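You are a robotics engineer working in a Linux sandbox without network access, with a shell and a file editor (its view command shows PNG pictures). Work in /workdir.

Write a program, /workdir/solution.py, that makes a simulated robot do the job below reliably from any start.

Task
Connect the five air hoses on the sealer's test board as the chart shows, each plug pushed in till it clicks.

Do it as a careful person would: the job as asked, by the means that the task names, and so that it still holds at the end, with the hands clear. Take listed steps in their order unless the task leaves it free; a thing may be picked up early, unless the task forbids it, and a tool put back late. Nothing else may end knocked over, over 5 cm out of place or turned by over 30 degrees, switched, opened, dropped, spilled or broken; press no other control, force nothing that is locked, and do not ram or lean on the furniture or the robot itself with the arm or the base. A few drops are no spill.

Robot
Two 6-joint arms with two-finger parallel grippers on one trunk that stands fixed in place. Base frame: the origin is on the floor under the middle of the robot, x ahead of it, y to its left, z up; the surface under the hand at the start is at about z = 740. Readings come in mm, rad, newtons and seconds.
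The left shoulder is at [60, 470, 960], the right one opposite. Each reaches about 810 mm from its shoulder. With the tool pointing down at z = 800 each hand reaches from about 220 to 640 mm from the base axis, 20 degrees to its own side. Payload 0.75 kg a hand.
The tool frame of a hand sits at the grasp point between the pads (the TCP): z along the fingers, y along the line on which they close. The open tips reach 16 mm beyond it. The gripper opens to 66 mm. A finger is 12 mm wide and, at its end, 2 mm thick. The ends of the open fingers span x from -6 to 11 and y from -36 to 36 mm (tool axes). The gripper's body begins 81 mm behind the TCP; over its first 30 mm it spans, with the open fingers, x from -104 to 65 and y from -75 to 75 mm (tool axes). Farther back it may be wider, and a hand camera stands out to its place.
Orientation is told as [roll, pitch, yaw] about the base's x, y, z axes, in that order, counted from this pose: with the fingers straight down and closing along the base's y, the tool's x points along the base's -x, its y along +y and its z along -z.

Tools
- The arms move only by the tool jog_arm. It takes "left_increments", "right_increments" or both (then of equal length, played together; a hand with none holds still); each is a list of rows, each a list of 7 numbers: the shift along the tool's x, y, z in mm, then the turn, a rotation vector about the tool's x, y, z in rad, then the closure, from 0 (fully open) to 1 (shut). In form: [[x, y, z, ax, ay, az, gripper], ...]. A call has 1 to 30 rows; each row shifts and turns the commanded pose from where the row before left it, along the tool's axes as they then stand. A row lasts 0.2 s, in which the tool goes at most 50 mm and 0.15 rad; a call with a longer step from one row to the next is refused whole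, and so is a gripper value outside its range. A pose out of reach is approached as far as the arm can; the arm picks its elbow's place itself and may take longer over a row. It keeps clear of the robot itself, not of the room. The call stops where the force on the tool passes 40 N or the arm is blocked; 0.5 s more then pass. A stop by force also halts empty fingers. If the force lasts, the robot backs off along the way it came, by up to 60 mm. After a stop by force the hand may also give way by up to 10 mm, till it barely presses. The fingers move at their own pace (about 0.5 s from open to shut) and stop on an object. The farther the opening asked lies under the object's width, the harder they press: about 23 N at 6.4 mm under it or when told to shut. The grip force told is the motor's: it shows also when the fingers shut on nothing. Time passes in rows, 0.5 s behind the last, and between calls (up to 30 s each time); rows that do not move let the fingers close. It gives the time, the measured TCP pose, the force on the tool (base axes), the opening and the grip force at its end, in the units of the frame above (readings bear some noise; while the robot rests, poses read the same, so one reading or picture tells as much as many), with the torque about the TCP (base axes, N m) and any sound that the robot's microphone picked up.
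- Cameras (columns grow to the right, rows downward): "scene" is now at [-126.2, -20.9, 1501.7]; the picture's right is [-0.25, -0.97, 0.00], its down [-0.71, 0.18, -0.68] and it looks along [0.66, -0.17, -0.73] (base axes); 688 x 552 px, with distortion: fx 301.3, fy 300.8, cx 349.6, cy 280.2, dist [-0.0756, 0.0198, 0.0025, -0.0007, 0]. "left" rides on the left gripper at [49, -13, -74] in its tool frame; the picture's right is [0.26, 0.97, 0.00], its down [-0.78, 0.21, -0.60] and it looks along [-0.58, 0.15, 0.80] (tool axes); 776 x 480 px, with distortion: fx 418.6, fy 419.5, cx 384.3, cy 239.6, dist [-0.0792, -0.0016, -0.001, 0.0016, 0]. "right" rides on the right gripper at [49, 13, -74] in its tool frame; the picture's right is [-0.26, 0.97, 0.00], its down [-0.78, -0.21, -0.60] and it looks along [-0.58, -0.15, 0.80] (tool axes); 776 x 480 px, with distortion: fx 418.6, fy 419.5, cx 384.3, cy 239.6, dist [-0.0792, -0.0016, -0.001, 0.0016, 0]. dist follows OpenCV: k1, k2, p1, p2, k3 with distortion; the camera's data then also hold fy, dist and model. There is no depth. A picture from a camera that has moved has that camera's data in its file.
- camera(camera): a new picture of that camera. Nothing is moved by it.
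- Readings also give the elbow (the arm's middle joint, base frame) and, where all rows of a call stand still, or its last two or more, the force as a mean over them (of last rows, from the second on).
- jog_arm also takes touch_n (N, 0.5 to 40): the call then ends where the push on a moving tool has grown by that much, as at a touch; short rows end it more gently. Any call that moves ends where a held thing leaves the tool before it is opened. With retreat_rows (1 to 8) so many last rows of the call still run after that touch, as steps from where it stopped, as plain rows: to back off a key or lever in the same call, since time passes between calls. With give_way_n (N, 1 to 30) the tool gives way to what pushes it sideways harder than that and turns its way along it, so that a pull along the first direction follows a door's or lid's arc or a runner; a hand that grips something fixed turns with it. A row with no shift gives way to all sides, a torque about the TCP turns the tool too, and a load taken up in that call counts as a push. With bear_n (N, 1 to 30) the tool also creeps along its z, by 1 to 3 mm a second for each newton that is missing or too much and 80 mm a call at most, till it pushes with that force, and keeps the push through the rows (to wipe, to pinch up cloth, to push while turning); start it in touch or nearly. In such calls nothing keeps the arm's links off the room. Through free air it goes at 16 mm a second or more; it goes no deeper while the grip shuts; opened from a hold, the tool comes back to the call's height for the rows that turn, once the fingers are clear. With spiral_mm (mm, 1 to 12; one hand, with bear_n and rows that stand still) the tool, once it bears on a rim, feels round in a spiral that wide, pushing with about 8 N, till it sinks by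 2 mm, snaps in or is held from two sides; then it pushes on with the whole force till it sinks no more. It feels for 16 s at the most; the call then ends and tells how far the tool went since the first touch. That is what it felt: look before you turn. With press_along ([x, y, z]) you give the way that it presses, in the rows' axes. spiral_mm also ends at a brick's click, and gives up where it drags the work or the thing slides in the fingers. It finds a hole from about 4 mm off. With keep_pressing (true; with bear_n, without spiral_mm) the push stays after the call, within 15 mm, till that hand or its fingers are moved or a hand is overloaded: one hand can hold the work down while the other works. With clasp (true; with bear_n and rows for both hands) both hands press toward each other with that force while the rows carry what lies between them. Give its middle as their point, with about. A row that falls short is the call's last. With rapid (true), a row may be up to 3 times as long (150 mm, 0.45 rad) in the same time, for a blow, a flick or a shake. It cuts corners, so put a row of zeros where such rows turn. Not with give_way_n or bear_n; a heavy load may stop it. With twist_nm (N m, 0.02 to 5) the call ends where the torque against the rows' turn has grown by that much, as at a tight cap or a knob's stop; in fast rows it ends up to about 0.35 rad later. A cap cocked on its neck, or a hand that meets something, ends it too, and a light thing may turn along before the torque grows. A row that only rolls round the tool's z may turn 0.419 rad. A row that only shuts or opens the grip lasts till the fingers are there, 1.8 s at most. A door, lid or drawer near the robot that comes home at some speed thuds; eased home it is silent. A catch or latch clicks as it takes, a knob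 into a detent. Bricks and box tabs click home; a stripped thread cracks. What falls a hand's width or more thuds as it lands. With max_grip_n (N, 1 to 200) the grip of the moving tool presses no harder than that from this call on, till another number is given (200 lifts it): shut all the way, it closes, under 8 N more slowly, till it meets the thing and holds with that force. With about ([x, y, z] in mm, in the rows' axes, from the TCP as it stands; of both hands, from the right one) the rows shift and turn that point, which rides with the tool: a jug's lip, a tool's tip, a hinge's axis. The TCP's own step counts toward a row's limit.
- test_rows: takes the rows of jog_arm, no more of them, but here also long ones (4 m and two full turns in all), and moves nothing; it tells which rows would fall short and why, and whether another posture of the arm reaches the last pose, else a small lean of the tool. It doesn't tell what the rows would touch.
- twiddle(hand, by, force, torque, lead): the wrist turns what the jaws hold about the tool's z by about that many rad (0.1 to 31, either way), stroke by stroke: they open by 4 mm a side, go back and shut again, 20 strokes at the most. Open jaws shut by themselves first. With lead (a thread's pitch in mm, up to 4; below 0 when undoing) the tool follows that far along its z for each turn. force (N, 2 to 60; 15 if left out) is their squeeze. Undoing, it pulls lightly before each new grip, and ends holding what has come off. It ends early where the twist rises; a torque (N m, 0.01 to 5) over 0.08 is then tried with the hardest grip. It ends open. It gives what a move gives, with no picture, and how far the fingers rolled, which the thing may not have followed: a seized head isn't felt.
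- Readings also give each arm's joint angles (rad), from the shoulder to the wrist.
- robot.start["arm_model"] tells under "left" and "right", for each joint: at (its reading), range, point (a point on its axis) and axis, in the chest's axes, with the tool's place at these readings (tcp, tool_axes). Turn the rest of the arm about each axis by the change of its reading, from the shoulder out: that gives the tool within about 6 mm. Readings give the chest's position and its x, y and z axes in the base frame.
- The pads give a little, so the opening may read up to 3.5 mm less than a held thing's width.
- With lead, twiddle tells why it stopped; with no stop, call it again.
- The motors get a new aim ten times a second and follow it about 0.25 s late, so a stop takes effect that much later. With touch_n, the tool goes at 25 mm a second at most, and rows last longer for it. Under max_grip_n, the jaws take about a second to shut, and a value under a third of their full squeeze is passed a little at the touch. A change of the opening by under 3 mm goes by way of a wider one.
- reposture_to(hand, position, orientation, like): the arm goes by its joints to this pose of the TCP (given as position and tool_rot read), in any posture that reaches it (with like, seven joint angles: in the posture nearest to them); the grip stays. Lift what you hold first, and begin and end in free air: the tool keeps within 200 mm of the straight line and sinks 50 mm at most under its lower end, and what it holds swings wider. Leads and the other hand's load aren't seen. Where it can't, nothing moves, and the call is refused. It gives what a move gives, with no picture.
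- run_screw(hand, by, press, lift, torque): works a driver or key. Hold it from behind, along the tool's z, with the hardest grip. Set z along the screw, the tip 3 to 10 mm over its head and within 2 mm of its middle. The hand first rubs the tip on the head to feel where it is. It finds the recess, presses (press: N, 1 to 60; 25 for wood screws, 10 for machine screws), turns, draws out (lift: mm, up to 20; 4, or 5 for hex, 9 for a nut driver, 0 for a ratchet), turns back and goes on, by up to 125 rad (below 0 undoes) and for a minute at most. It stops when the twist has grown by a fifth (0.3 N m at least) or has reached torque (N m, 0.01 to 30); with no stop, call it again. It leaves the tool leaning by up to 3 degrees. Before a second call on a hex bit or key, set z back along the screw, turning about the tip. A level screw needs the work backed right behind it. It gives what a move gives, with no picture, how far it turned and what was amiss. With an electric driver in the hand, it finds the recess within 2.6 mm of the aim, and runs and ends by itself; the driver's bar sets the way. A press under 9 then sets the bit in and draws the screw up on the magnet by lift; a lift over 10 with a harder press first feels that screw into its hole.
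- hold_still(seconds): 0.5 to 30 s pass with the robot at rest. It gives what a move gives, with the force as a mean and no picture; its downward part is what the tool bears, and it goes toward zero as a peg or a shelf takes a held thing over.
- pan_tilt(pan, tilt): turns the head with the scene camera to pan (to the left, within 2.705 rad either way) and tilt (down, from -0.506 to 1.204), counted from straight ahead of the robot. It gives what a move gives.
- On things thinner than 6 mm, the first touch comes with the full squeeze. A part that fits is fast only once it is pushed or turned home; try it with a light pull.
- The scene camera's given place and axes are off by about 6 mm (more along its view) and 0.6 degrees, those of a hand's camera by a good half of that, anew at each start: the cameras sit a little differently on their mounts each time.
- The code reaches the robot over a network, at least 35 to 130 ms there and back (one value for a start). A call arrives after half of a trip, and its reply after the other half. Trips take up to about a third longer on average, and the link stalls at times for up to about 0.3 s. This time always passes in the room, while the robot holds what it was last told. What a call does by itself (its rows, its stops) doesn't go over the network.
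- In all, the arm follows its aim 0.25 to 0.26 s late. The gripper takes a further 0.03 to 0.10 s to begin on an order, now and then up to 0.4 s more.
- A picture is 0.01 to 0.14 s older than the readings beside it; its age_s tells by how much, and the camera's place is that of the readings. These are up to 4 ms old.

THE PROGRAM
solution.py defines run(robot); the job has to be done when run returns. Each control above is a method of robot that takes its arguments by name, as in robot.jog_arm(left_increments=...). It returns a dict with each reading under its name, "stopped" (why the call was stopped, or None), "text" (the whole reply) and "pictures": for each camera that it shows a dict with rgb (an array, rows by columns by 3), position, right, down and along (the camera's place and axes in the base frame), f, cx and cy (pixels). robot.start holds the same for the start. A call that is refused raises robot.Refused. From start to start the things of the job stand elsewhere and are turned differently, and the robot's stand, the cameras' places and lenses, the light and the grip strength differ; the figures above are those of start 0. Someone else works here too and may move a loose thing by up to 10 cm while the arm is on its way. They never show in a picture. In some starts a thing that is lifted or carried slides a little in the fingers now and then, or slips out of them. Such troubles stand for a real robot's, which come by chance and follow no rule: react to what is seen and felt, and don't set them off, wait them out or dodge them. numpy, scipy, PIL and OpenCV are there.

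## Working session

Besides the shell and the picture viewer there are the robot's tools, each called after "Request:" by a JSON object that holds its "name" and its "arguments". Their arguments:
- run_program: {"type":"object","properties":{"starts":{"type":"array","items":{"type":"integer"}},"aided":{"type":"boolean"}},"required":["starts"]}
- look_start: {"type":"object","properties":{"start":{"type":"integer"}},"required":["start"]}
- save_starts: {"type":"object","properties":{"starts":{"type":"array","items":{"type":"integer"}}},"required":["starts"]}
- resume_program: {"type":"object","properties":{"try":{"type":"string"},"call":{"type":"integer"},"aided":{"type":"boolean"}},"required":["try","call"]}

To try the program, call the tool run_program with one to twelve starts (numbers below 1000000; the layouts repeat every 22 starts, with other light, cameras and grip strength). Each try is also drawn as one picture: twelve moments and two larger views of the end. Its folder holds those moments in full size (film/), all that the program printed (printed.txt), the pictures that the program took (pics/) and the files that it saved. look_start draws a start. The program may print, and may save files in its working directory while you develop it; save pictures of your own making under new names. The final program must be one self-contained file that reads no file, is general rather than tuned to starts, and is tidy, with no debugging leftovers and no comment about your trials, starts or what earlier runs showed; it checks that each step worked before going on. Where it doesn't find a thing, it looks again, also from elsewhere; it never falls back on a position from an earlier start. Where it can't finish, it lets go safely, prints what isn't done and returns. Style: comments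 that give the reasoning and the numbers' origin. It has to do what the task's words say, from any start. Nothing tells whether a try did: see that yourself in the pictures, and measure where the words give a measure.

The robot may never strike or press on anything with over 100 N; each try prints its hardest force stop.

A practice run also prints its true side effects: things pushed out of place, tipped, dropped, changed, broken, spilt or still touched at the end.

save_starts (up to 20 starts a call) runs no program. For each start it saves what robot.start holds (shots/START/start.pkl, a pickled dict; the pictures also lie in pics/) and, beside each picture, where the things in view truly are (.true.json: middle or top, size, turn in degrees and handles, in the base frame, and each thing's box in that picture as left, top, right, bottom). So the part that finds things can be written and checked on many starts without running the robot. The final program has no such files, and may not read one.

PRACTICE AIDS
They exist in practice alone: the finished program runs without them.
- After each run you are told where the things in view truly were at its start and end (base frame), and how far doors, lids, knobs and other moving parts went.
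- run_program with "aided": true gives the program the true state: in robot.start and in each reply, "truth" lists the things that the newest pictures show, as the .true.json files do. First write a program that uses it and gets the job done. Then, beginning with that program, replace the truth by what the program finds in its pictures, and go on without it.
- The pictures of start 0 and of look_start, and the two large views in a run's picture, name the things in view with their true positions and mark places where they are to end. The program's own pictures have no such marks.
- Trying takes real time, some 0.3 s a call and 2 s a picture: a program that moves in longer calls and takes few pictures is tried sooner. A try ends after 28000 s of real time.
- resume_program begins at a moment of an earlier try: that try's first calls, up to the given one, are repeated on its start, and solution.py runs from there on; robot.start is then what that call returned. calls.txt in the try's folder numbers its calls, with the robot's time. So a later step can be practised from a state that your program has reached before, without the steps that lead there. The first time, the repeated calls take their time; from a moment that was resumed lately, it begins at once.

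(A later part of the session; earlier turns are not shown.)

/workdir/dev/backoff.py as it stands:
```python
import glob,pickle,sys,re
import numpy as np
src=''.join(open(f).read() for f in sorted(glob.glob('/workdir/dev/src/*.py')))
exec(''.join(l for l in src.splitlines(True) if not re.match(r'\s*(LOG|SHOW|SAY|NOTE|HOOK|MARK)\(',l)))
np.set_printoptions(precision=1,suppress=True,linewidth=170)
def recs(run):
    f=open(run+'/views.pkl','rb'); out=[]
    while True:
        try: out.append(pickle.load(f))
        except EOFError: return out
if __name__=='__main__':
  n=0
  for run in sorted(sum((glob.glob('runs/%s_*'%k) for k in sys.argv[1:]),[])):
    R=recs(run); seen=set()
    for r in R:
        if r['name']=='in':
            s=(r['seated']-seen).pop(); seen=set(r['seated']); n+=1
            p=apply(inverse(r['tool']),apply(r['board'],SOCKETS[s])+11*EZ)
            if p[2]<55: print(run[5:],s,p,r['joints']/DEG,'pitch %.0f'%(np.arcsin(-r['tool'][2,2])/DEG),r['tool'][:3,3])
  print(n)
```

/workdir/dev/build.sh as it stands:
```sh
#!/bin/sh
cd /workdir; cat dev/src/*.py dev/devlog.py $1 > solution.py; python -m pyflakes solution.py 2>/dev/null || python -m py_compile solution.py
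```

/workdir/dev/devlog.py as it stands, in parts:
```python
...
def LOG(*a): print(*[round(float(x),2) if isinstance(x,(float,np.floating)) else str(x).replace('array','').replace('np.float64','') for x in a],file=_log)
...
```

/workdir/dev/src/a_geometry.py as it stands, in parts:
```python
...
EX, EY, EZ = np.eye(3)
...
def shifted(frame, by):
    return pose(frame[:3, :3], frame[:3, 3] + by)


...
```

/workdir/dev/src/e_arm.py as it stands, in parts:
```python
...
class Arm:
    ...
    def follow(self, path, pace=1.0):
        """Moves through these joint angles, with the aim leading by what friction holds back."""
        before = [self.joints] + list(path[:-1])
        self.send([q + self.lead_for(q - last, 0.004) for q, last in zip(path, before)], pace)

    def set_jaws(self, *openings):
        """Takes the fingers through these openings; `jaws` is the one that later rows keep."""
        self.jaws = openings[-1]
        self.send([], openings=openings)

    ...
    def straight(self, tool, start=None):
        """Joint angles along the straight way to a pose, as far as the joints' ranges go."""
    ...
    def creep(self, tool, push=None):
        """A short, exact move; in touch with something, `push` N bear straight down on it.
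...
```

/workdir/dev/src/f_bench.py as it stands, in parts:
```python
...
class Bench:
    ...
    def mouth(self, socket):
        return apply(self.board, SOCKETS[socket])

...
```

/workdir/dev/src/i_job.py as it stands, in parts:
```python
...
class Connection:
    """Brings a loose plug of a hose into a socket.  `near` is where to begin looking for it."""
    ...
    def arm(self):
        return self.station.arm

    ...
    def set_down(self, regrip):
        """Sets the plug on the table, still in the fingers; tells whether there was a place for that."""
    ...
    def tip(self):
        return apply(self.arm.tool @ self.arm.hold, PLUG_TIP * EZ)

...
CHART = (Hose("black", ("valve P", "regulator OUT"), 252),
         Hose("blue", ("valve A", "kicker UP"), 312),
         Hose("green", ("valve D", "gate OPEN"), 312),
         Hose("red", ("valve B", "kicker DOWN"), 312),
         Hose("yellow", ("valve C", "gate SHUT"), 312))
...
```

```bash
cd /workdir && cat dev/src/g_finding.py; cat dev/devlog.py; cat dev/x_drop.py
```

```text
# ---------------------------------------------------------------------------
# Finding the board and the plugs.
# ---------------------------------------------------------------------------

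BOARD_SHARE = 0.4   # a true fit finds over 45 % of the board's edges, a false one under 35 %
# Hues of the log colours; orange, the paddles' colour, is there to be told from red.
HUES = {"red": 1 * DEG, "orange": 31 * DEG, "yellow": 52 * DEG, "green": 140 * DEG,
        "blue": -153 * DEG}
# A plug lies flat, or rests on its tip and its sleeve's edge, or hangs from its hose.
DIPS = np.array([0, 19, 42]) * DEG
CELL = 1.5   # mm per cell of the table's map
MAP = np.stack(np.meshgrid(np.arange(TABLE_FRONT - 15, 125, CELL),
                           np.arange(-TABLE_SIDE - 15, TABLE_SIDE + 15, CELL), 0, indexing="ij"),
               -1)[:, :, 0]


def find_board(view):
    """The board's pose from a picture of the scene camera, or None."""
    def near(guess, turn, shift):
        cov = spread([0.006, 0.006, turn], [shift, shift, 6])
        return Fit(view, board_edges, inverse(view.frame) @ guess, cov).run(2)

    rough = max((near(pose(None, [x, y, TABLE_Z]), 4 * DEG, 35)
                 for x in (450, 550, 650) for y in range(-300, 301, 100)), key=lambda fit: fit.score)
    fit = near(view.frame @ rough.frame, DEG, 5)
    SHOW('scene', view, fit)
    if fit.share < BOARD_SHARE:
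        return None
    found = view.frame @ fit.frame
    return pose(axes_from(EZ, found[:3, 0]), [*found[:2, 3], TABLE_Z])


def finger_silhouette(views):
    """What stays dark in all of a hand's pictures, as a picture: its fingers."""
    grey = np.sort([view.rgb.mean(2) for view in views], 0)[len(views) // 2:].mean(0)
    logs = (40 * np.log(grey + 1)).astype(np.uint8)
    level = np.exp(cv2.threshold(logs, 0, 255, cv2.THRESH_OTSU)[0] / 40)
    return np.dstack([200 * np.clip(grey / level, 0.9, 1.3)] * 3).astype(np.float32)


def log_colours(view, pixels):
    """Log colours against the picture's median, which is the grey of table or plate."""
    grey = np.median(view.rgb[::4, ::4][view.open[::4, ::4] > 0], 0)
    return np.log(view.colours(pixels) / grey + 0.08)


def hues(logs):
    """The index in HUES of the hue nearest to log colours, and how vivid they are, from 0 to 1."""
    red, green, blue = np.moveaxis(logs, -1, 0)
    chroma = (2 * red - green - blue) / np.sqrt(6) + 1j * (green - blue) / np.sqrt(2)
    nearest = np.argmin([np.abs(wrap(np.angle(chroma) - hue)) for hue in HUES.values()], 0)
    return nearest, np.clip(np.abs(chroma) / 0.2 - 0.7, 0, 1)   # green, the palest, has 0.4 or more


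def likeness(logs, colour):
    """How much log colours are like a hose's colour, from 0 to 1."""
    nearest, vivid = hues(logs)
    return 1 - vivid if colour == "black" else vivid * (nearest == list(HUES).index(colour))


def patches(logs, colour, width):
    """Where a map of log colours has this colour over so many cells' width."""
    return cv2.erode(np.uint8(likeness(logs, colour) > 0.7), np.ones((width, width))) > 0


class Clutter:
    """A map of where coloured hoses were last seen on the table."""

    def __init__(self, bench):
        self.bench = bench
        self.maps = {colour: np.zeros(MAP.shape[:2], bool) for colour in TINTS if colour != "black"}

    def note(self, view):
        places = apply(self.bench.board, MAP + HOSE_RADIUS * EZ)
        pixels = view.project(places)
        logs = log_colours(view, pixels)
        seen = view.shows(pixels) & (unit(view.frame[:3, 3] - places)[..., 2] > 0.5)
        for colour, cells in self.maps.items():
            cells[seen] = patches(logs, colour, 2)[seen]

    def gaps(self, points, own_colour):
        """How far points are from the nearest hose of another colour, seen from above."""
        taken = np.any([cells for colour, cells in self.maps.items() if colour != own_colour], 0)
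        distances = CELL * np.minimum(cv2.distanceTransform(np.uint8(~taken), cv2.DIST_L2, 5), FAR)
        cells = np.rint((apply(self.bench.to_board, points) - MAP[0, 0])[..., :2] / CELL).astype(int)
        return distances[tuple(np.moveaxis(np.clip(cells, 0, np.array(taken.shape) - 1), -1, 0))]


def colours_beside(view, plug, own_colour):
    """The colours of other hoses that show right beside a held plug, as thick as if they were as near."""
    grid = np.stack(np.meshgrid(0, np.arange(-20, 20, 0.5), np.arange(-50, 30, 0.5)), -1)[:, 0]
    pixels = view.project(apply(plug, grid))
    logs = log_colours(view, pixels) * view.shows(pixels)[..., None]
    return {colour for colour in set(TINTS) - {"black", own_colour}
            if patches(logs, colour, 4).sum() > 15}


def sampler(plane):
    """Gives a function that reads a softened map a little way off each of its cells."""
    pad, (rows, columns) = 20, plane.shape
    soft = np.pad(cv2.GaussianBlur(plane.astype(np.float32), (0, 0), 0.8), pad, "edge")

    def mean(heading, alongs, acrosses=(0,)):
        steps = np.array(list(itertools.product(alongs, acrosses))) @ about(2, heading)[:2, :2].T
        return sum(soft[i:i + rows, j:j + columns]
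                   for i, j in pad + np.rint(steps / CELL).astype(int)) / len(steps)
    return mean


def coloured_mark(like, heading):
    """A sleeve fills a strip 11 mm wide with its colour; a bare hose fills a third of it."""
    alongs = (-9, -3, 3, 9)
    return like(heading, alongs, (-4.5, -1.5, 1.5, 4.5)) - 1.4 * like(heading, alongs, (-12, 12)) - 0.2


def black_mark(bright, heading, scale):
    """A black sleeve is told by the steel at both its ends: the brightness steps up there
    along its axis, but not beside it.  This holds on the black plate as on the table."""
    sleeve = np.max([bright(heading, [scale * along], half) for along in (-8, 0, 8)
                     for half in ((-4, -1.5), (1.5, 4))], 0)
    beside = {side: bright(heading, scale * np.array([-6, 0, 6]), [10.5 * side]) for side in (1, -1)}
    steps, own_steps = [], []
    for end in scale * np.array([(15.5, 18, 20), (-15.5, -18, -20)]):
        steps.append(np.tanh(bright(heading, end) - sleeve))
        around = np.max([bright(heading, end, [8 * side]) - beside[side] for side in beside], 0)
        own_steps.append(np.maximum(steps[-1] - np.maximum(around, 0), 0))
    outline = np.maximum(np.minimum(*beside.values()) - sleeve, 0)   # seen on the table alone
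    return np.minimum(np.mean(own_steps, 0) + 0.5 * (np.min(own_steps, 0) + outline),
                      2.5 * np.min(steps, 0))


def sleeve_marks(view, board, colour):
    """Places and headings at which the picture, laid flat on the table, looks like a sleeve."""
    places = apply(board, MAP + SLEEVE_RADIUS * EZ)
    pixels = view.project(places)
    logs = log_colours(view, pixels)
    like, bright = sampler(likeness(logs, colour)), sampler(logs.min(2))
    headings = np.arange(16) * np.pi / 16
    if colour == "black":   # a tilted plug looks shorter or longer
        marks = np.array([np.max([black_mark(bright, heading, scale) for scale in (0.75, 1, 1.2)], 0)
                          * like(heading, (-6, 0, 6)) for heading in headings])
    else:
        marks = np.array([coloured_mark(like, heading) for heading in headings])
    best = marks.max(0) * cv2.erode(view.shows(pixels).astype(np.uint8), np.ones((9, 9)))
    peaks = np.argwhere((best > 0.27) & (best == cv2.dilate(best, np.ones((13, 13)))))
    MARK([(places[tuple(c)], best[tuple(c)], headings[marks[(..., *c)].argmax()]) for c in peaks])
    return [(places[i, j], headings[marks[:, i, j].argmax()])
            for i, j in sorted(peaks, key=lambda cell: -best[tuple(cell)])]


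def lying(place, heading):
    """The pose of a plug that lies flat; its x axis points up."""
    return pose(axes_from([np.cos(heading), np.sin(heading), 0], EZ), place)


def plug_surface(view, frame, first, last):
    """Log colours of a stretch of a plug's near side: rows along it, columns across."""
    eye, along = inverse(frame)[:3, 3], np.linspace(first, last, 9)
    angles = np.arctan2(eye[1], eye[0]) + np.linspace(-0.7, 0.7, 5)
    ring = np.c_[np.cos(angles), np.sin(angles), 0 * angles]
    points = np.multiply.outer(np.interp(along, *PLUG_PROFILE.T), ring) + np.outer(along, EZ)[:, None]
    return log_colours(view, view.pixels(apply(frame, points)))


def fit_plug(view, colour, guess, cov, steel_tint=BRIGHTER):
    """Fits a plug near a pose in the base frame; `found` tells whether one is there."""
    fit = Fit(view, lambda eye: plug_edges(colour, steel_tint, eye), inverse(view.frame) @ guess, cov)
    fit.pose = view.frame @ fit.run().frame
    fit.striking = colour != "black" or looks_black(view, fit.frame)
    # On the black plate, only the steel of a black plug has edges.
    if colour == "black" and fit.support and fit.striking:
        along = fit.edges["at"][:, 2]
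        steel = (norm(fit.edges["at"][:, :2]) + fit.edges["round"] < 5.5) & (along >= PLUG_TAIL)
        ends = [fit.agree[end].sum() / max(end.sum(), 12)
                for end in (steel & (along < 0), steel & (along > 0))]
        fit.share = max(fit.share, np.sqrt(np.prod(ends)))
    fit.found = fit.share > 0.25 and likeness(plug_surface(view, fit.frame, -9, 9), colour).mean() > 0.4
    return fit


def seen_seated(view, bench, socket):
    """Whether a picture shows a plug of the right colour standing in a socket.

    From near by and 30 degrees or more aslant, some 0.6 of its outline is found;
    at a bare socket, chance gives 0.35 at the most."""
    place = bench.mouth(socket) + SLEEVE_HALF * EZ
    sight = view.frame[:3, 3] - place
    if (norm(sight) > 400 or unit(sight)[2] > np.cos(30 * DEG)
            or not view.shows(view.project(place + 20 * np.array([EY, -EY, EZ, -EZ]))).all()):
        return False
    fit = fit_plug(view, bench.seated[socket], pose(axes_from(-EZ, sight), place),
                   spread([0.02, 0.02, 0.001], 2), ANY_CHANGE)
    LOG('   seated?', socket, fit.share, fit.found)
    return fit.found and fit.share > 0.4


def looks_black(view, frame):
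    """Whether a fitted plug has an evenly dark sleeve between bright steel ends.

    True plugs step up by about 1 in log brightness and vary by under 0.06 along the sleeve."""
    ferrule, sleeve, stem = (plug_surface(view, frame, *stretch).mean(2)
                             for stretch in ((-20.5, -14.5), (-9, 9), (15, 21.5)))
    return (ferrule.mean() > np.median(sleeve) + 0.45 and stem.mean() > np.median(sleeve) + 0.2
            and np.std(sleeve - sleeve.mean(0)) < 0.12)


def sense_evidence(view, colour, frame):
    """How much a fitted plug's tail looks like a tail: wide steel that ends early, then hose."""
    across = unit(np.cross(EZ, inverse(frame)[:3, 3]))

    def logs(acrosses, alongs):
        points = np.multiply.outer(acrosses, across)[:, None] + np.outer(alongs, EZ)
        return log_colours(view, view.pixels(apply(frame, points)))

    cone = np.arange(-18, -13)
    strips = logs(np.arange(-6, 7), np.arange(-28.5, -25)).mean(1) @ TINTS[colour]
    return (3 * (logs([-3.5, 3.5], cone) - logs([-6, 6], cone)).mean()
            + (strips[4:-4] - np.maximum(strips[:-8], strips[8:])).max()
            + 0.5 * (logs([-1, 0, 1], [22.5]) - logs([-1, 0, 1], [-23.5])).mean())


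def settled(bench, eye, place, axis):
    """The pose of a plug that is seen at a place, slid along the line of sight till it rests."""
    axes = axes_from(axis, EZ)
    underside = np.array([[-3.5, 0, PLUG_TAIL], [-SLEEVE_RADIUS, 0, -SLEEVE_HALF],
                          [-SLEEVE_RADIUS, 0, SLEEVE_HALF], [-STEM_RADIUS, 0, PLUG_TIP]]) @ axes.T
    places = eye + np.outer(np.arange(70, norm(place - eye) + 80), unit(place - eye))
    free = np.cumprod(bench.gaps(places) > 0) * np.all([bench.gaps(places + point) > -0.5
                                                        for point in underside], 0)
    return pose(axes, places[free > 0][-1] if free.any() else place)


def fit_loose_plug(view, bench, colour, guess, leeway):
    """Fits a plug in full view that may point either way, and may have its tail in the air."""
    eye = view.frame[:3, 3]
    rough = fit_plug(view, colour, guess, spread([0.15, 0.05, 0.001], [2, leeway, leeway])).pose
    # All axes in the plane of these two directions make the same line in the picture.
    sight = unit(rough[:3, 3] - eye)
    level = unit(rough[:3, 2] - sight * rough[2, 2] / min(sight[2], -0.1))
    sunk = unit(sight - (sight @ level) * level)
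    fits = []
    for sense, dip in itertools.product((1, -1), DIPS):
        turn = np.arcsin(np.sin(dip) / max(-sunk[2], np.sin(dip), 0.1))
        guess = settled(bench, eye, rough[:3, 3], sense * np.cos(turn) * level + np.sin(turn) * sunk)
        fits.append(fit_plug(view, colour, guess, spread([0.04, 0.1, 0.001], [2.5, 1.2, 1.2])))
    # The edges tell the dip, of which the flatter is likelier, but are unsure of the sense.
    fits = [max(same_sense, key=lambda fit: fit.score + 6 * fit.pose[2, 2])
            for same_sense in (fits[:len(DIPS)], fits[len(DIPS):])]
    fit = max(fits, key=lambda fit: fit.score + 9 * sense_evidence(view, colour, fit.frame))
    HOOK([fit])
    resting = settled(bench, eye, fit.pose[:3, 3], fit.pose[:3, 2])
    fit.pose = resting if resting[2, 3] > fit.pose[2, 3] + 2 else pose(resting[:3, :3], fit.pose[:3, 3])
    axis = np.outer(np.linspace(PLUG_TAIL, PLUG_TIP, 10), EZ)
    # Chance finds up to 35 % of the edges; a plug seen nearly end-on gives no sure pose.
    fit.found = (fit.found and fit.share > (0.35 if fit.striking else 0.48)
                 and abs(fit.pose[:3, 2] @ sight) < 0.88
                 and view.shows(view.project(apply(fit.pose, axis))).mean() > 0.75)
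    return fit


def in_plain_sight(view, bench, place):
    """Whether the camera looks down steeply on a place, with no part of the board between."""
    sight = unit(view.frame[:3, 3] - place)
    return sight[2] > 0.6 and bench.gaps(place + np.outer(np.arange(4, 100, 4), sight)).min() > 2


def loose_plugs(view, bench, colour):
    """The fits of the plugs of this colour that lie on the table or the board."""
    eye = view.frame[:3, 3]
    guesses = [settled(bench, eye, place, about(2, heading)[:, 0])
               for place, heading in sleeve_marks(view, bench.board, colour)[:40]
               if not bench.seated_along(eye, place)]
    guesses = [guess for guess in guesses if in_plain_sight(view, bench, guess[:3, 3])]
    low = [guess for guess in guesses if guess[2, 3] < TABLE_Z + 20]
    high = [guess for guess in guesses if guess[2, 3] >= TABLE_Z + 20]   # mostly labels and fittings
    fits = [fit_loose_plug(view, bench, colour, guess, 2.5) for guess in low[:4] + high[:2]]
    return [fit for fit in fits if fit.found]
import pickle,time
np.set_printoptions(precision=1,suppress=True,linewidth=190)
_log=open('log.txt','w',buffering=1)
def LOG(*a): print(*[round(float(x),2) if isinstance(x,(float,np.floating)) else str(x).replace('array','').replace('np.float64','') for x in a],file=_log)
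def SAY(*a): LOG(*a); print(a[0],a[1].split()[-1],end='; ')
def draw(view,*fits):
    im=np.clip(view.rgb[...,::-1],0,255).astype(np.uint8).copy()
    for f in fits:
        if f is None: continue
        e,p,n,j,s=f._layout(f.step,0)
        if not len(e): continue
        off,tr,sh=f._measure(e,p,n,2)
        for q,o,t,v in zip(p,off,tr,sh):
            if v: cv2.circle(im,tuple(np.rint(q*8).astype(int)),6,(0,255,0) if t>0 and abs(o)<1 else (0,0,255),-1,cv2.LINE_AA,3)
    return im
_n=[0]; _job=[]; _rec=open('views.pkl','wb')
def _picture(self,camera):
    r=self.robot.camera(camera=camera); v=View(r['pictures'][camera]); _n[0]+=1; v.n=_n[0]; v.truth=r.get('truth'); return v
Link.picture=_picture
_prep=Station.prepare
def _prepare(self): _job.append(self); _prep(self)
Station.prepare=_prepare
def HOOK(x): pass
def MARK(x): pass
def SHOW(name,view,*fits):
    b=_job[0].bench; a=_job[0].arm
    pickle.dump(dict(n=view.n,name=name,frame=view.frame,mask=cv2.imencode('.png',view.open)[1],truth=view.truth,board=b and b.board,seated=b and set(b.seated),
        tool=a and a.tool,hold=a and a.hold,joints=a and a.joints,side=a and a.side,arms=[(x.errors,x.told_mount) for x in _job[0].arms],fits=[(view.frame@f.frame,f.share) for f in fits if f]),_rec); _rec.flush()
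    cv2.imwrite('d%03d_%s.jpg'%(view.n,name.replace(' ','_')),draw(view,*fits),[1,88]); return 'd%03d'%view.n
def NOTE(r):
    x=[l for l in r['text'].split('\n') if not l.startswith(('left_','right_','chest','head','time','stops so far','heard: snap')) and 'joints allow' not in l]
    if x: LOG('   note',r['time_s'],x)
_run=run; _t0=time.time()
def _report(self,m): SAY('M',self.socket); LOG('MISHAP',m)
Connection.report=_report
def run(robot): _run(robot); print('sim %d real %d cpu %d pics %d'%(_job[0].link.readings['time_s'],time.time()-_t0,time.process_time(),_n[0]))
_follow=Arm.follow; _drops=[]; _rng=[]
def _follow2(self,path,pace=1.0):
    if not _rng: _rng.append(np.random.default_rng(int(abs(self.told_mount[0,3]+self.link.robot.start['pictures']['scene']['f'])*1000)))
    g=_rng[0]
    if self.hold is not None and len(path)>6 and pace==0.8 and len(_drops)<5 and g.random()<0.27:
        k=int(len(path)*(0.3+0.7*g.random()))+1
        _follow(self,path[:k],pace); self.set_jaws(40); self.set_jaws(0); _drops.append(1)
        LOG('DROP',self.tool[:3,3]); print('DROP',end=' ')
        raise Mishap('dropped')
    _follow(self,path,pace)
Arm.follow=_follow2
```

```bash
cd /workdir && cp -r dev/src dev/src_bak8 && sh dev/build.sh && echo built
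```

```text
built
```

Request:
{"name": "run_program", "arguments": {"starts": [472077,366564,348923,280636]}}

```text
start 472077: the program ran to its end; ended at 682 s after 472 calls; force stops 0; side effects: none; picture: runs/037_start472077/film.png
truly, at the start (base frame, mm): black air hose middle [340.0, -129.0, 744.0]; black hose plug middle [333.0, 19.0, 747.0], turned 118.0 degrees; black hose plug middle [347.0, -276.0, 747.0], turned 103.0 degrees; blue air hose middle [308.0, 158.0, 743.0]; blue hose plug middle [323.0, 336.0, 747.0], turned 95.0 degrees; blue hose plug middle [292.0, -19.0, 747.0], turned 118.0 degrees; red air hose middle [307.0, -397.0, 743.0]; red hose plug middle [304.0, -219.0, 747.0], turned 109.0 degrees; red hose plug middle [310.0, -575.0, 747.0], turned 111.0 degrees; yellow air hose middle [252.0, 160.0, 743.0]; yellow hose plug middle [275.0, 337.0, 747.0], turned 107.0 degrees; yellow hose plug middle [230.0, -16.0, 747.0], turned 94.0 degrees; green air hose middle [235.0, -295.0, 743.0]; green hose plug middle [257.0, -119.0, 747.0], turned 97.0 degrees
truly, at the end (base frame, mm): black air hose middle [507.0, -82.0, 874.0]; black hose plug middle [445.0, -80.0, 797.0], turned 0.0 degrees; black hose plug middle [545.0, -110.0, 803.0], turned -111.0 degrees; blue air hose middle [513.0, 43.0, 881.0]; blue hose plug middle [520.0, 100.0, 803.0], turned -21.0 degrees; blue hose plug middle [445.0, 0.0, 797.0], turned -178.0 degrees; red air hose middle [473.0, 36.0, 844.0]; red hose plug middle [520.0, 150.0, 803.0], turned 34.0 degrees; red hose plug middle [445.0, -40.0, 797.0], turned 180.0 degrees; yellow air hose middle [506.0, -207.0, 871.0]; yellow hose plug middle [520.0, -310.0, 803.0],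 turned 37.0 degrees; yellow hose plug middle [445.0, -120.0, 797.0], turned 162.0 degrees; green air hose middle [517.0, -205.0, 877.0]; green hose plug middle [445.0, -160.0, 797.0], turned 6.0 degrees; green hose plug middle [520.0, -260.0, 803.0], turned 160.0 degrees
IN P; IN OUT; IN A; IN UP; IN D; IN OPEN; IN B; lay DOWN; IN DOWN; re C; IN C; IN SHUT; All five hoses are connected.
sim 681 real 936 cpu 74 pics 121

start 366564: the program ran to its end; ended at 649 s after 436 calls; force stops 0; side effects: none; picture: runs/037_start366564/film.png
truly, at the start (base frame, mm): black air hose middle [381.0, -165.0, 744.0]; black hose plug middle [376.0, -17.0, 747.0], turned 117.0 degrees; black hose plug middle [386.0, -313.0, 747.0], turned 102.0 degrees; blue air hose middle [338.0, 79.0, 743.0]; blue hose plug middle [357.0, 256.0, 747.0], turned 94.0 degrees; blue hose plug middle [319.0, -98.0, 747.0], turned 117.0 degrees; red air hose middle [295.0, -382.0, 743.0]; red hose plug middle [283.0, -204.0, 747.0], turned 112.0 degrees; red hose plug middle [307.0, -560.0, 747.0], turned 114.0 degrees; yellow air hose middle [288.0, 145.0, 743.0]; yellow hose plug middle [316.0, 321.0, 747.0], turned 105.0 degrees; yellow hose plug middle [260.0, -31.0, 747.0], turned 92.0 degrees; green air hose middle [354.0, -409.0, 743.0]; green hose plug middle [339.0, -232.0, 747.0], turned 109.0 degrees; green hose plug middle [368.0, -587.0, 747.0], turned 112.0 degrees
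truly, at the end (base frame, mm): black air hose middle [556.0, -133.0, 874.0]; black hose plug middle [495.0, -130.0, 797.0], turned 1.0 degrees; black hose plug middle [595.0, -160.0, 803.0], turned -123.0 degrees; blue air hose middle [563.0, -6.0, 881.0]; blue hose plug middle [570.0, 50.0, 803.0], turned -15.0 degrees; blue hose plug middle [495.0, -50.0, 797.0], turned 172.0 degrees; red air hose middle [520.0, -14.0, 835.0]; red hose plug middle [495.0, -90.0, 797.0], turned 2.0 degrees; red hose plug middle [569.0, 100.0, 803.0], turned -159.0 degrees; yellow air hose middle [557.0, -259.0, 871.0]; yellow hose plug middle [570.0, -360.0, 803.0], turned 12.0 degrees; yellow hose plug middle [495.0, -170.0, 797.0], turned 180.0 degrees; green air hose middle [566.0, -251.0, 877.0]; green hose plug middle [495.0, -210.0, 797.0], turned 3.0 degrees; green hose plug middle [570.0, -310.0, 803.0], turned -161.0 degrees
IN P; IN OUT; IN A; IN UP; IN D; IN OPEN; IN B; lay DOWN; IN DOWN; IN C; IN SHUT; All five hoses are connected.
sim 648 real 824 cpu 65 pics 109

start 348923: the program ran to its end; ended at 746 s after 489 calls; force stops 0; side effects: none; picture: runs/037_start348923/film.png
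truly, at the start (base frame, mm): black air hose middle [340.0, 88.0, 744.0]; black hose plug middle [356.0, 235.0, 747.0], turned 109.0 degrees; black hose plug middle [324.0, -59.0, 747.0], turned 94.0 degrees; blue air hose middle [284.0, 217.0, 743.0]; blue hose plug middle [293.0, 395.0, 747.0], turned 97.0 degrees; blue hose plug middle [276.0, 39.0, 747.0], turned 120.0 degrees; red air hose middle [304.0, -298.0, 743.0]; red hose plug middle [233.0, -135.0, 747.0], turned 164.0 degrees; red hose plug middle [365.0, -465.0, 747.0], turned 142.0 degrees; yellow air hose middle [230.0, 213.0, 743.0]; yellow hose plug middle [228.0, 391.0, 747.0], turned 114.0 degrees; yellow hose plug middle [231.0, 35.0, 747.0], turned 102.0 degrees; green air hose middle [257.0, -215.0, 743.0]; green hose plug middle [249.0, -37.0, 747.0], turned 109.0 degrees; green hose plug middle [265.0, -393.0, 747.0], turned 109.0 degrees
truly, at the end (base frame, mm): black air hose middle [504.0, 12.0, 877.0]; black hose plug middle [545.0, -10.0, 803.0], turned 57.0 degrees; black hose plug middle [445.0, 20.0, 797.0], turned 179.0 degrees; blue air hose middle [509.0, 144.0, 884.0]; blue hose plug middle [520.0, 200.0, 803.0], turned 23.0 degrees; blue hose plug middle [445.0, 100.0, 797.0], turned -177.0 degrees; red air hose middle [476.0, 139.0, 858.0]; red hose plug middle [519.0, 250.0, 803.0], turned 30.0 degrees; red hose plug middle [445.0, 60.0, 797.0], turned -170.0 degrees; yellow air hose middle [508.0, -106.0, 871.0]; yellow hose plug middle [521.0, -210.0, 803.0], turned 56.0 degrees; yellow hose plug middle [445.0, -20.0, 797.0], turned 161.0 degrees; green air hose middle [516.0, -102.0, 877.0]; green hose plug middle [445.0, -60.0, 797.0], turned 13.0 degrees; green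 hose plug middle [520.0, -160.0, 803.0], turned -161.0 degrees
re P; IN P; M OUT; IN OUT; IN A; IN UP; IN D; IN OPEN; IN B; IN DOWN; re C; IN C; IN SHUT; All five hoses are connected.
sim 746 real 1001 cpu 77 pics 118

start 280636: the program ran to its end; ended at 732 s after 462 calls; force stops 0; side effects: none; picture: runs/037_start280636/film.png
truly, at the start (base frame, mm): black air hose middle [391.0, -67.0, 744.0]; black hose plug middle [408.0, 80.0, 747.0], turned 108.0 degrees; black hose plug middle [373.0, -213.0, 747.0], turned 93.0 degrees; blue air hose middle [379.0, 178.0, 743.0]; blue hose plug middle [379.0, 356.0, 747.0], turned 100.0 degrees; blue hose plug middle [379.0, 0.0, 747.0], turned 123.0 degrees; red air hose middle [268.0, -297.0, 743.0]; red hose plug middle [257.0, -120.0, 747.0], turned 111.0 degrees; red hose plug middle [278.0, -475.0, 747.0], turned 113.0 degrees; yellow air hose middle [315.0, 117.0, 743.0]; yellow hose plug middle [294.0, 294.0, 747.0], turned 121.0 degrees; yellow hose plug middle [336.0, -59.0, 747.0], turned 108.0 degrees; green air hose middle [324.0, -204.0, 743.0]; green hose plug middle [301.0, -28.0, 747.0], turned 112.0 degrees; green hose plug middle [348.0, -381.0, 747.0], turned 114.0 degrees
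truly, at the end (base frame, mm): black air hose middle [556.0, -83.0, 875.0]; black hose plug middle [495.0, -80.0, 797.0], turned -2.0 degrees; black hose plug middle [595.0, -110.0, 803.0], turned -122.0 degrees; blue air hose middle [562.0, 44.0, 882.0]; blue hose plug middle [570.0, 100.0, 803.0], turned -15.0 degrees; blue hose plug middle [495.0, 0.0, 797.0], turned 178.0 degrees; red air hose middle [522.0, 37.0, 836.0]; red hose plug middle [570.0, 150.0, 803.0], turned 73.0 degrees; red hose plug middle [495.0, -40.0, 797.0], turned 177.0 degrees; yellow air hose middle [556.0, -210.0, 872.0]; yellow hose plug middle [570.0, -310.0, 803.0], turned 11.0 degrees; yellow hose plug middle [495.0, -120.0, 797.0], turned -179.0 degrees; green air hose middle [566.0, -199.0, 878.0]; green hose plug middle [495.0, -160.0, 797.0], turned 3.0 degrees; green hose plug middle [570.0, -260.0, 803.0], turned -177.0 degrees
IN P; IN OUT; IN A; IN UP; IN D; IN OPEN; IN B; lay DOWN; IN DOWN; IN C; IN SHUT; All five hoses are connected.
sim 732 real 976 cpu 82 pics 118
```

```bash
cd /workdir && for d in runs/037_*; do echo $d; grep -E "review|seated\?" $d/log.txt | tr '\n' ';' | sed 's/   */ /g; s/seated? //g; s/ True//g' ; echo; done; python dev/backoff.py 037; grep -B12 -A3 MISHAP runs/037_start348923/log.txt | cut -c1-200
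```

```text
runs/037_start280636
 d115 review gate SHUT 0 [ 445.3 -300.7 984.5]; gate SHUT 0.71; gate OPEN 0.62; regulator OUT 0.44; d116 review valve D 0 [ 371.4 -151.5 975.3]; valve D 0.63; valve C 0.7; valve P 0.54; valve B 0.62; valve A 0.51; d117 review kicker UP 0 [430.1 32.8 960. ]; kicker UP 0.56; kicker DOWN 0.68;
runs/037_start348923
 d115 review gate SHUT 0 [ 413.3 -201.1 989.7]; gate SHUT 0.7; gate OPEN 0.6; regulator OUT 0.44; d116 review valve D 0 [338. -50.8 981.1]; valve D 0.63; valve C 0.7; valve P 0.53; valve B 0.67; valve A 0.61; d117 review kicker UP 0 [418. 184.9 984.2]; kicker UP 0.61; kicker DOWN 0.68;
runs/037_start366564
 d106 review gate SHUT 0 [ 442.5 -338.6 991.6]; gate SHUT 0.64; gate OPEN 0.56; regulator OUT 0.47; d107 review valve D 0 [ 366.4 -188.2 981.6]; valve D 0.57; valve C 0.62; valve P 0.49; valve B 0.56; valve A 0.47; d108 review kicker UP 0 [411.3 31.1 963.1]; kicker UP 0.55; kicker DOWN 0.65;
runs/037_start472077
 d117 review gate SHUT 0 [ 395.2 -300.3 982.9]; gate SHUT 0.7; gate OPEN 0.6; regulator OUT 0.57; d118 review valve D 0 [ 321.2 -152.6 976.5]; valve D 0.62; valve C 0.68; valve B 0.69; valve A 0.61; d119 review valve P 0 [319.5 -70.3 974.2]; valve P 0.53; d120 review kicker UP 0 [366.6 71.2 956.4]; kicker UP 0.58; kicker DOWN 0.66;
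037_start348923 regulator OUT [-2.1 -2.9 55. ] [  32.9   44.6   83.9   84.3   30.7 -108.9] pitch 34 [538.3 -56.6 832.2]
40
  travel right 20 [42. 23. 77. 12. 95. 41.] lag [ -2. -17.   4.   7.   5.   2.]
  d031 search [ 321. -176.] []
  travel right 4 [49. 23. 77. 13. 94. 47.] lag [  5. -15.   0.   3.   8.   5.]
  d032 search [ 283. -138.] []
  travel right 6 [45. 38. 51. 18. 96. 76.] lag [-0.  8. -9.  5.  0.  9.]
  d033 search [359. -63.] []
  travel right 6 [55. 24. 75. 15. 93. 54.] lag [  4. -24.   7.   2.   0.   6.]
  d034 search [ 246. -101.] [(([ 414., -160.,  754.]), ([0.8, 0.6, 0. ]), (0.4)), (([ 387., -179.,  749.]), ([-0.7, -0.7, -0.2]), (0.51))]
 pick right black [ 414.1 -159.8  754.3] [0.8 0.6 0. ] slant 57.0 lean 0.0 along -2 24.0 cost 4.33
  travel right 28 [  46.   17.  124.  -58.    6. -116.] lag [ -0.   5.  -1.  40.   4. -42.]
   d035 plug 0.26 False [ 409.3 -154.5  754.7] [39.9 41.1  0.6]
M regulator OUT
MISHAP the plug does not lie where it was seen
  travel right 26 [ 37.  36.  54.  10. 105.  38.] lag [-3.  2. -7.  6.  5.  3.]
  d036 search [ 396. -176.] [(([ 387., -178.,  750.]), ([-0.6, -0.7, -0.3]), (0.46))]
 pick right black [ 386.9 -178.3  750. ] [-0.6 -0.7 -0.3] slant 57.0 lean 10.0 along -2 24.0 cost 3.5
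```

```bash
cd /workdir && cat > dev/x_pop.py <<'E'
_attempt=Connection.attempt; _plan={}
def _attempt2(self,grasp):
    if not _plan:
        g=np.random.default_rng(int(abs(self.station.link.robot.start['pictures']['scene']['f'])*1000))
        a=g.permutation(5)
        _plan['x']=0; _plan[CHART[a[0]].sockets[g.integers(2)]]=('loud',g.integers(2)); _plan[CHART[a[1]].sockets[g.integers(2)]]=('silent',g.integers(2))
        print(_plan)
    ok=_attempt(self,grasp)
    if ok and self.socket in _plan:
        mode,how=_plan.pop(self.socket); arm=self.arm
        try:
            for k in range(6):
                arm.creep(shifted(arm.tool,5*EZ),push=-8-4*k)
                if self.tip()[2]>self.mouth[2]+3: break
            if how: self.set_down(False)
            else: arm.follow(arm.straight(shifted(arm.tool,np.array([-25,0,15]))),0.3)
        except Mishap as m: LOG('inj',m)
        arm.hold=None; arm.set_jaws(40)
        LOG('PULLED',self.socket,mode,self.station.link.popped); print('PULLED',mode,self.station.link.popped,end='; ')
        if mode=='silent': self.station.link.popped=False
    return ok
Connection.attempt=_attempt2
E
sh dev/build.sh dev/x_pop.py && echo built
```

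```text
built
```

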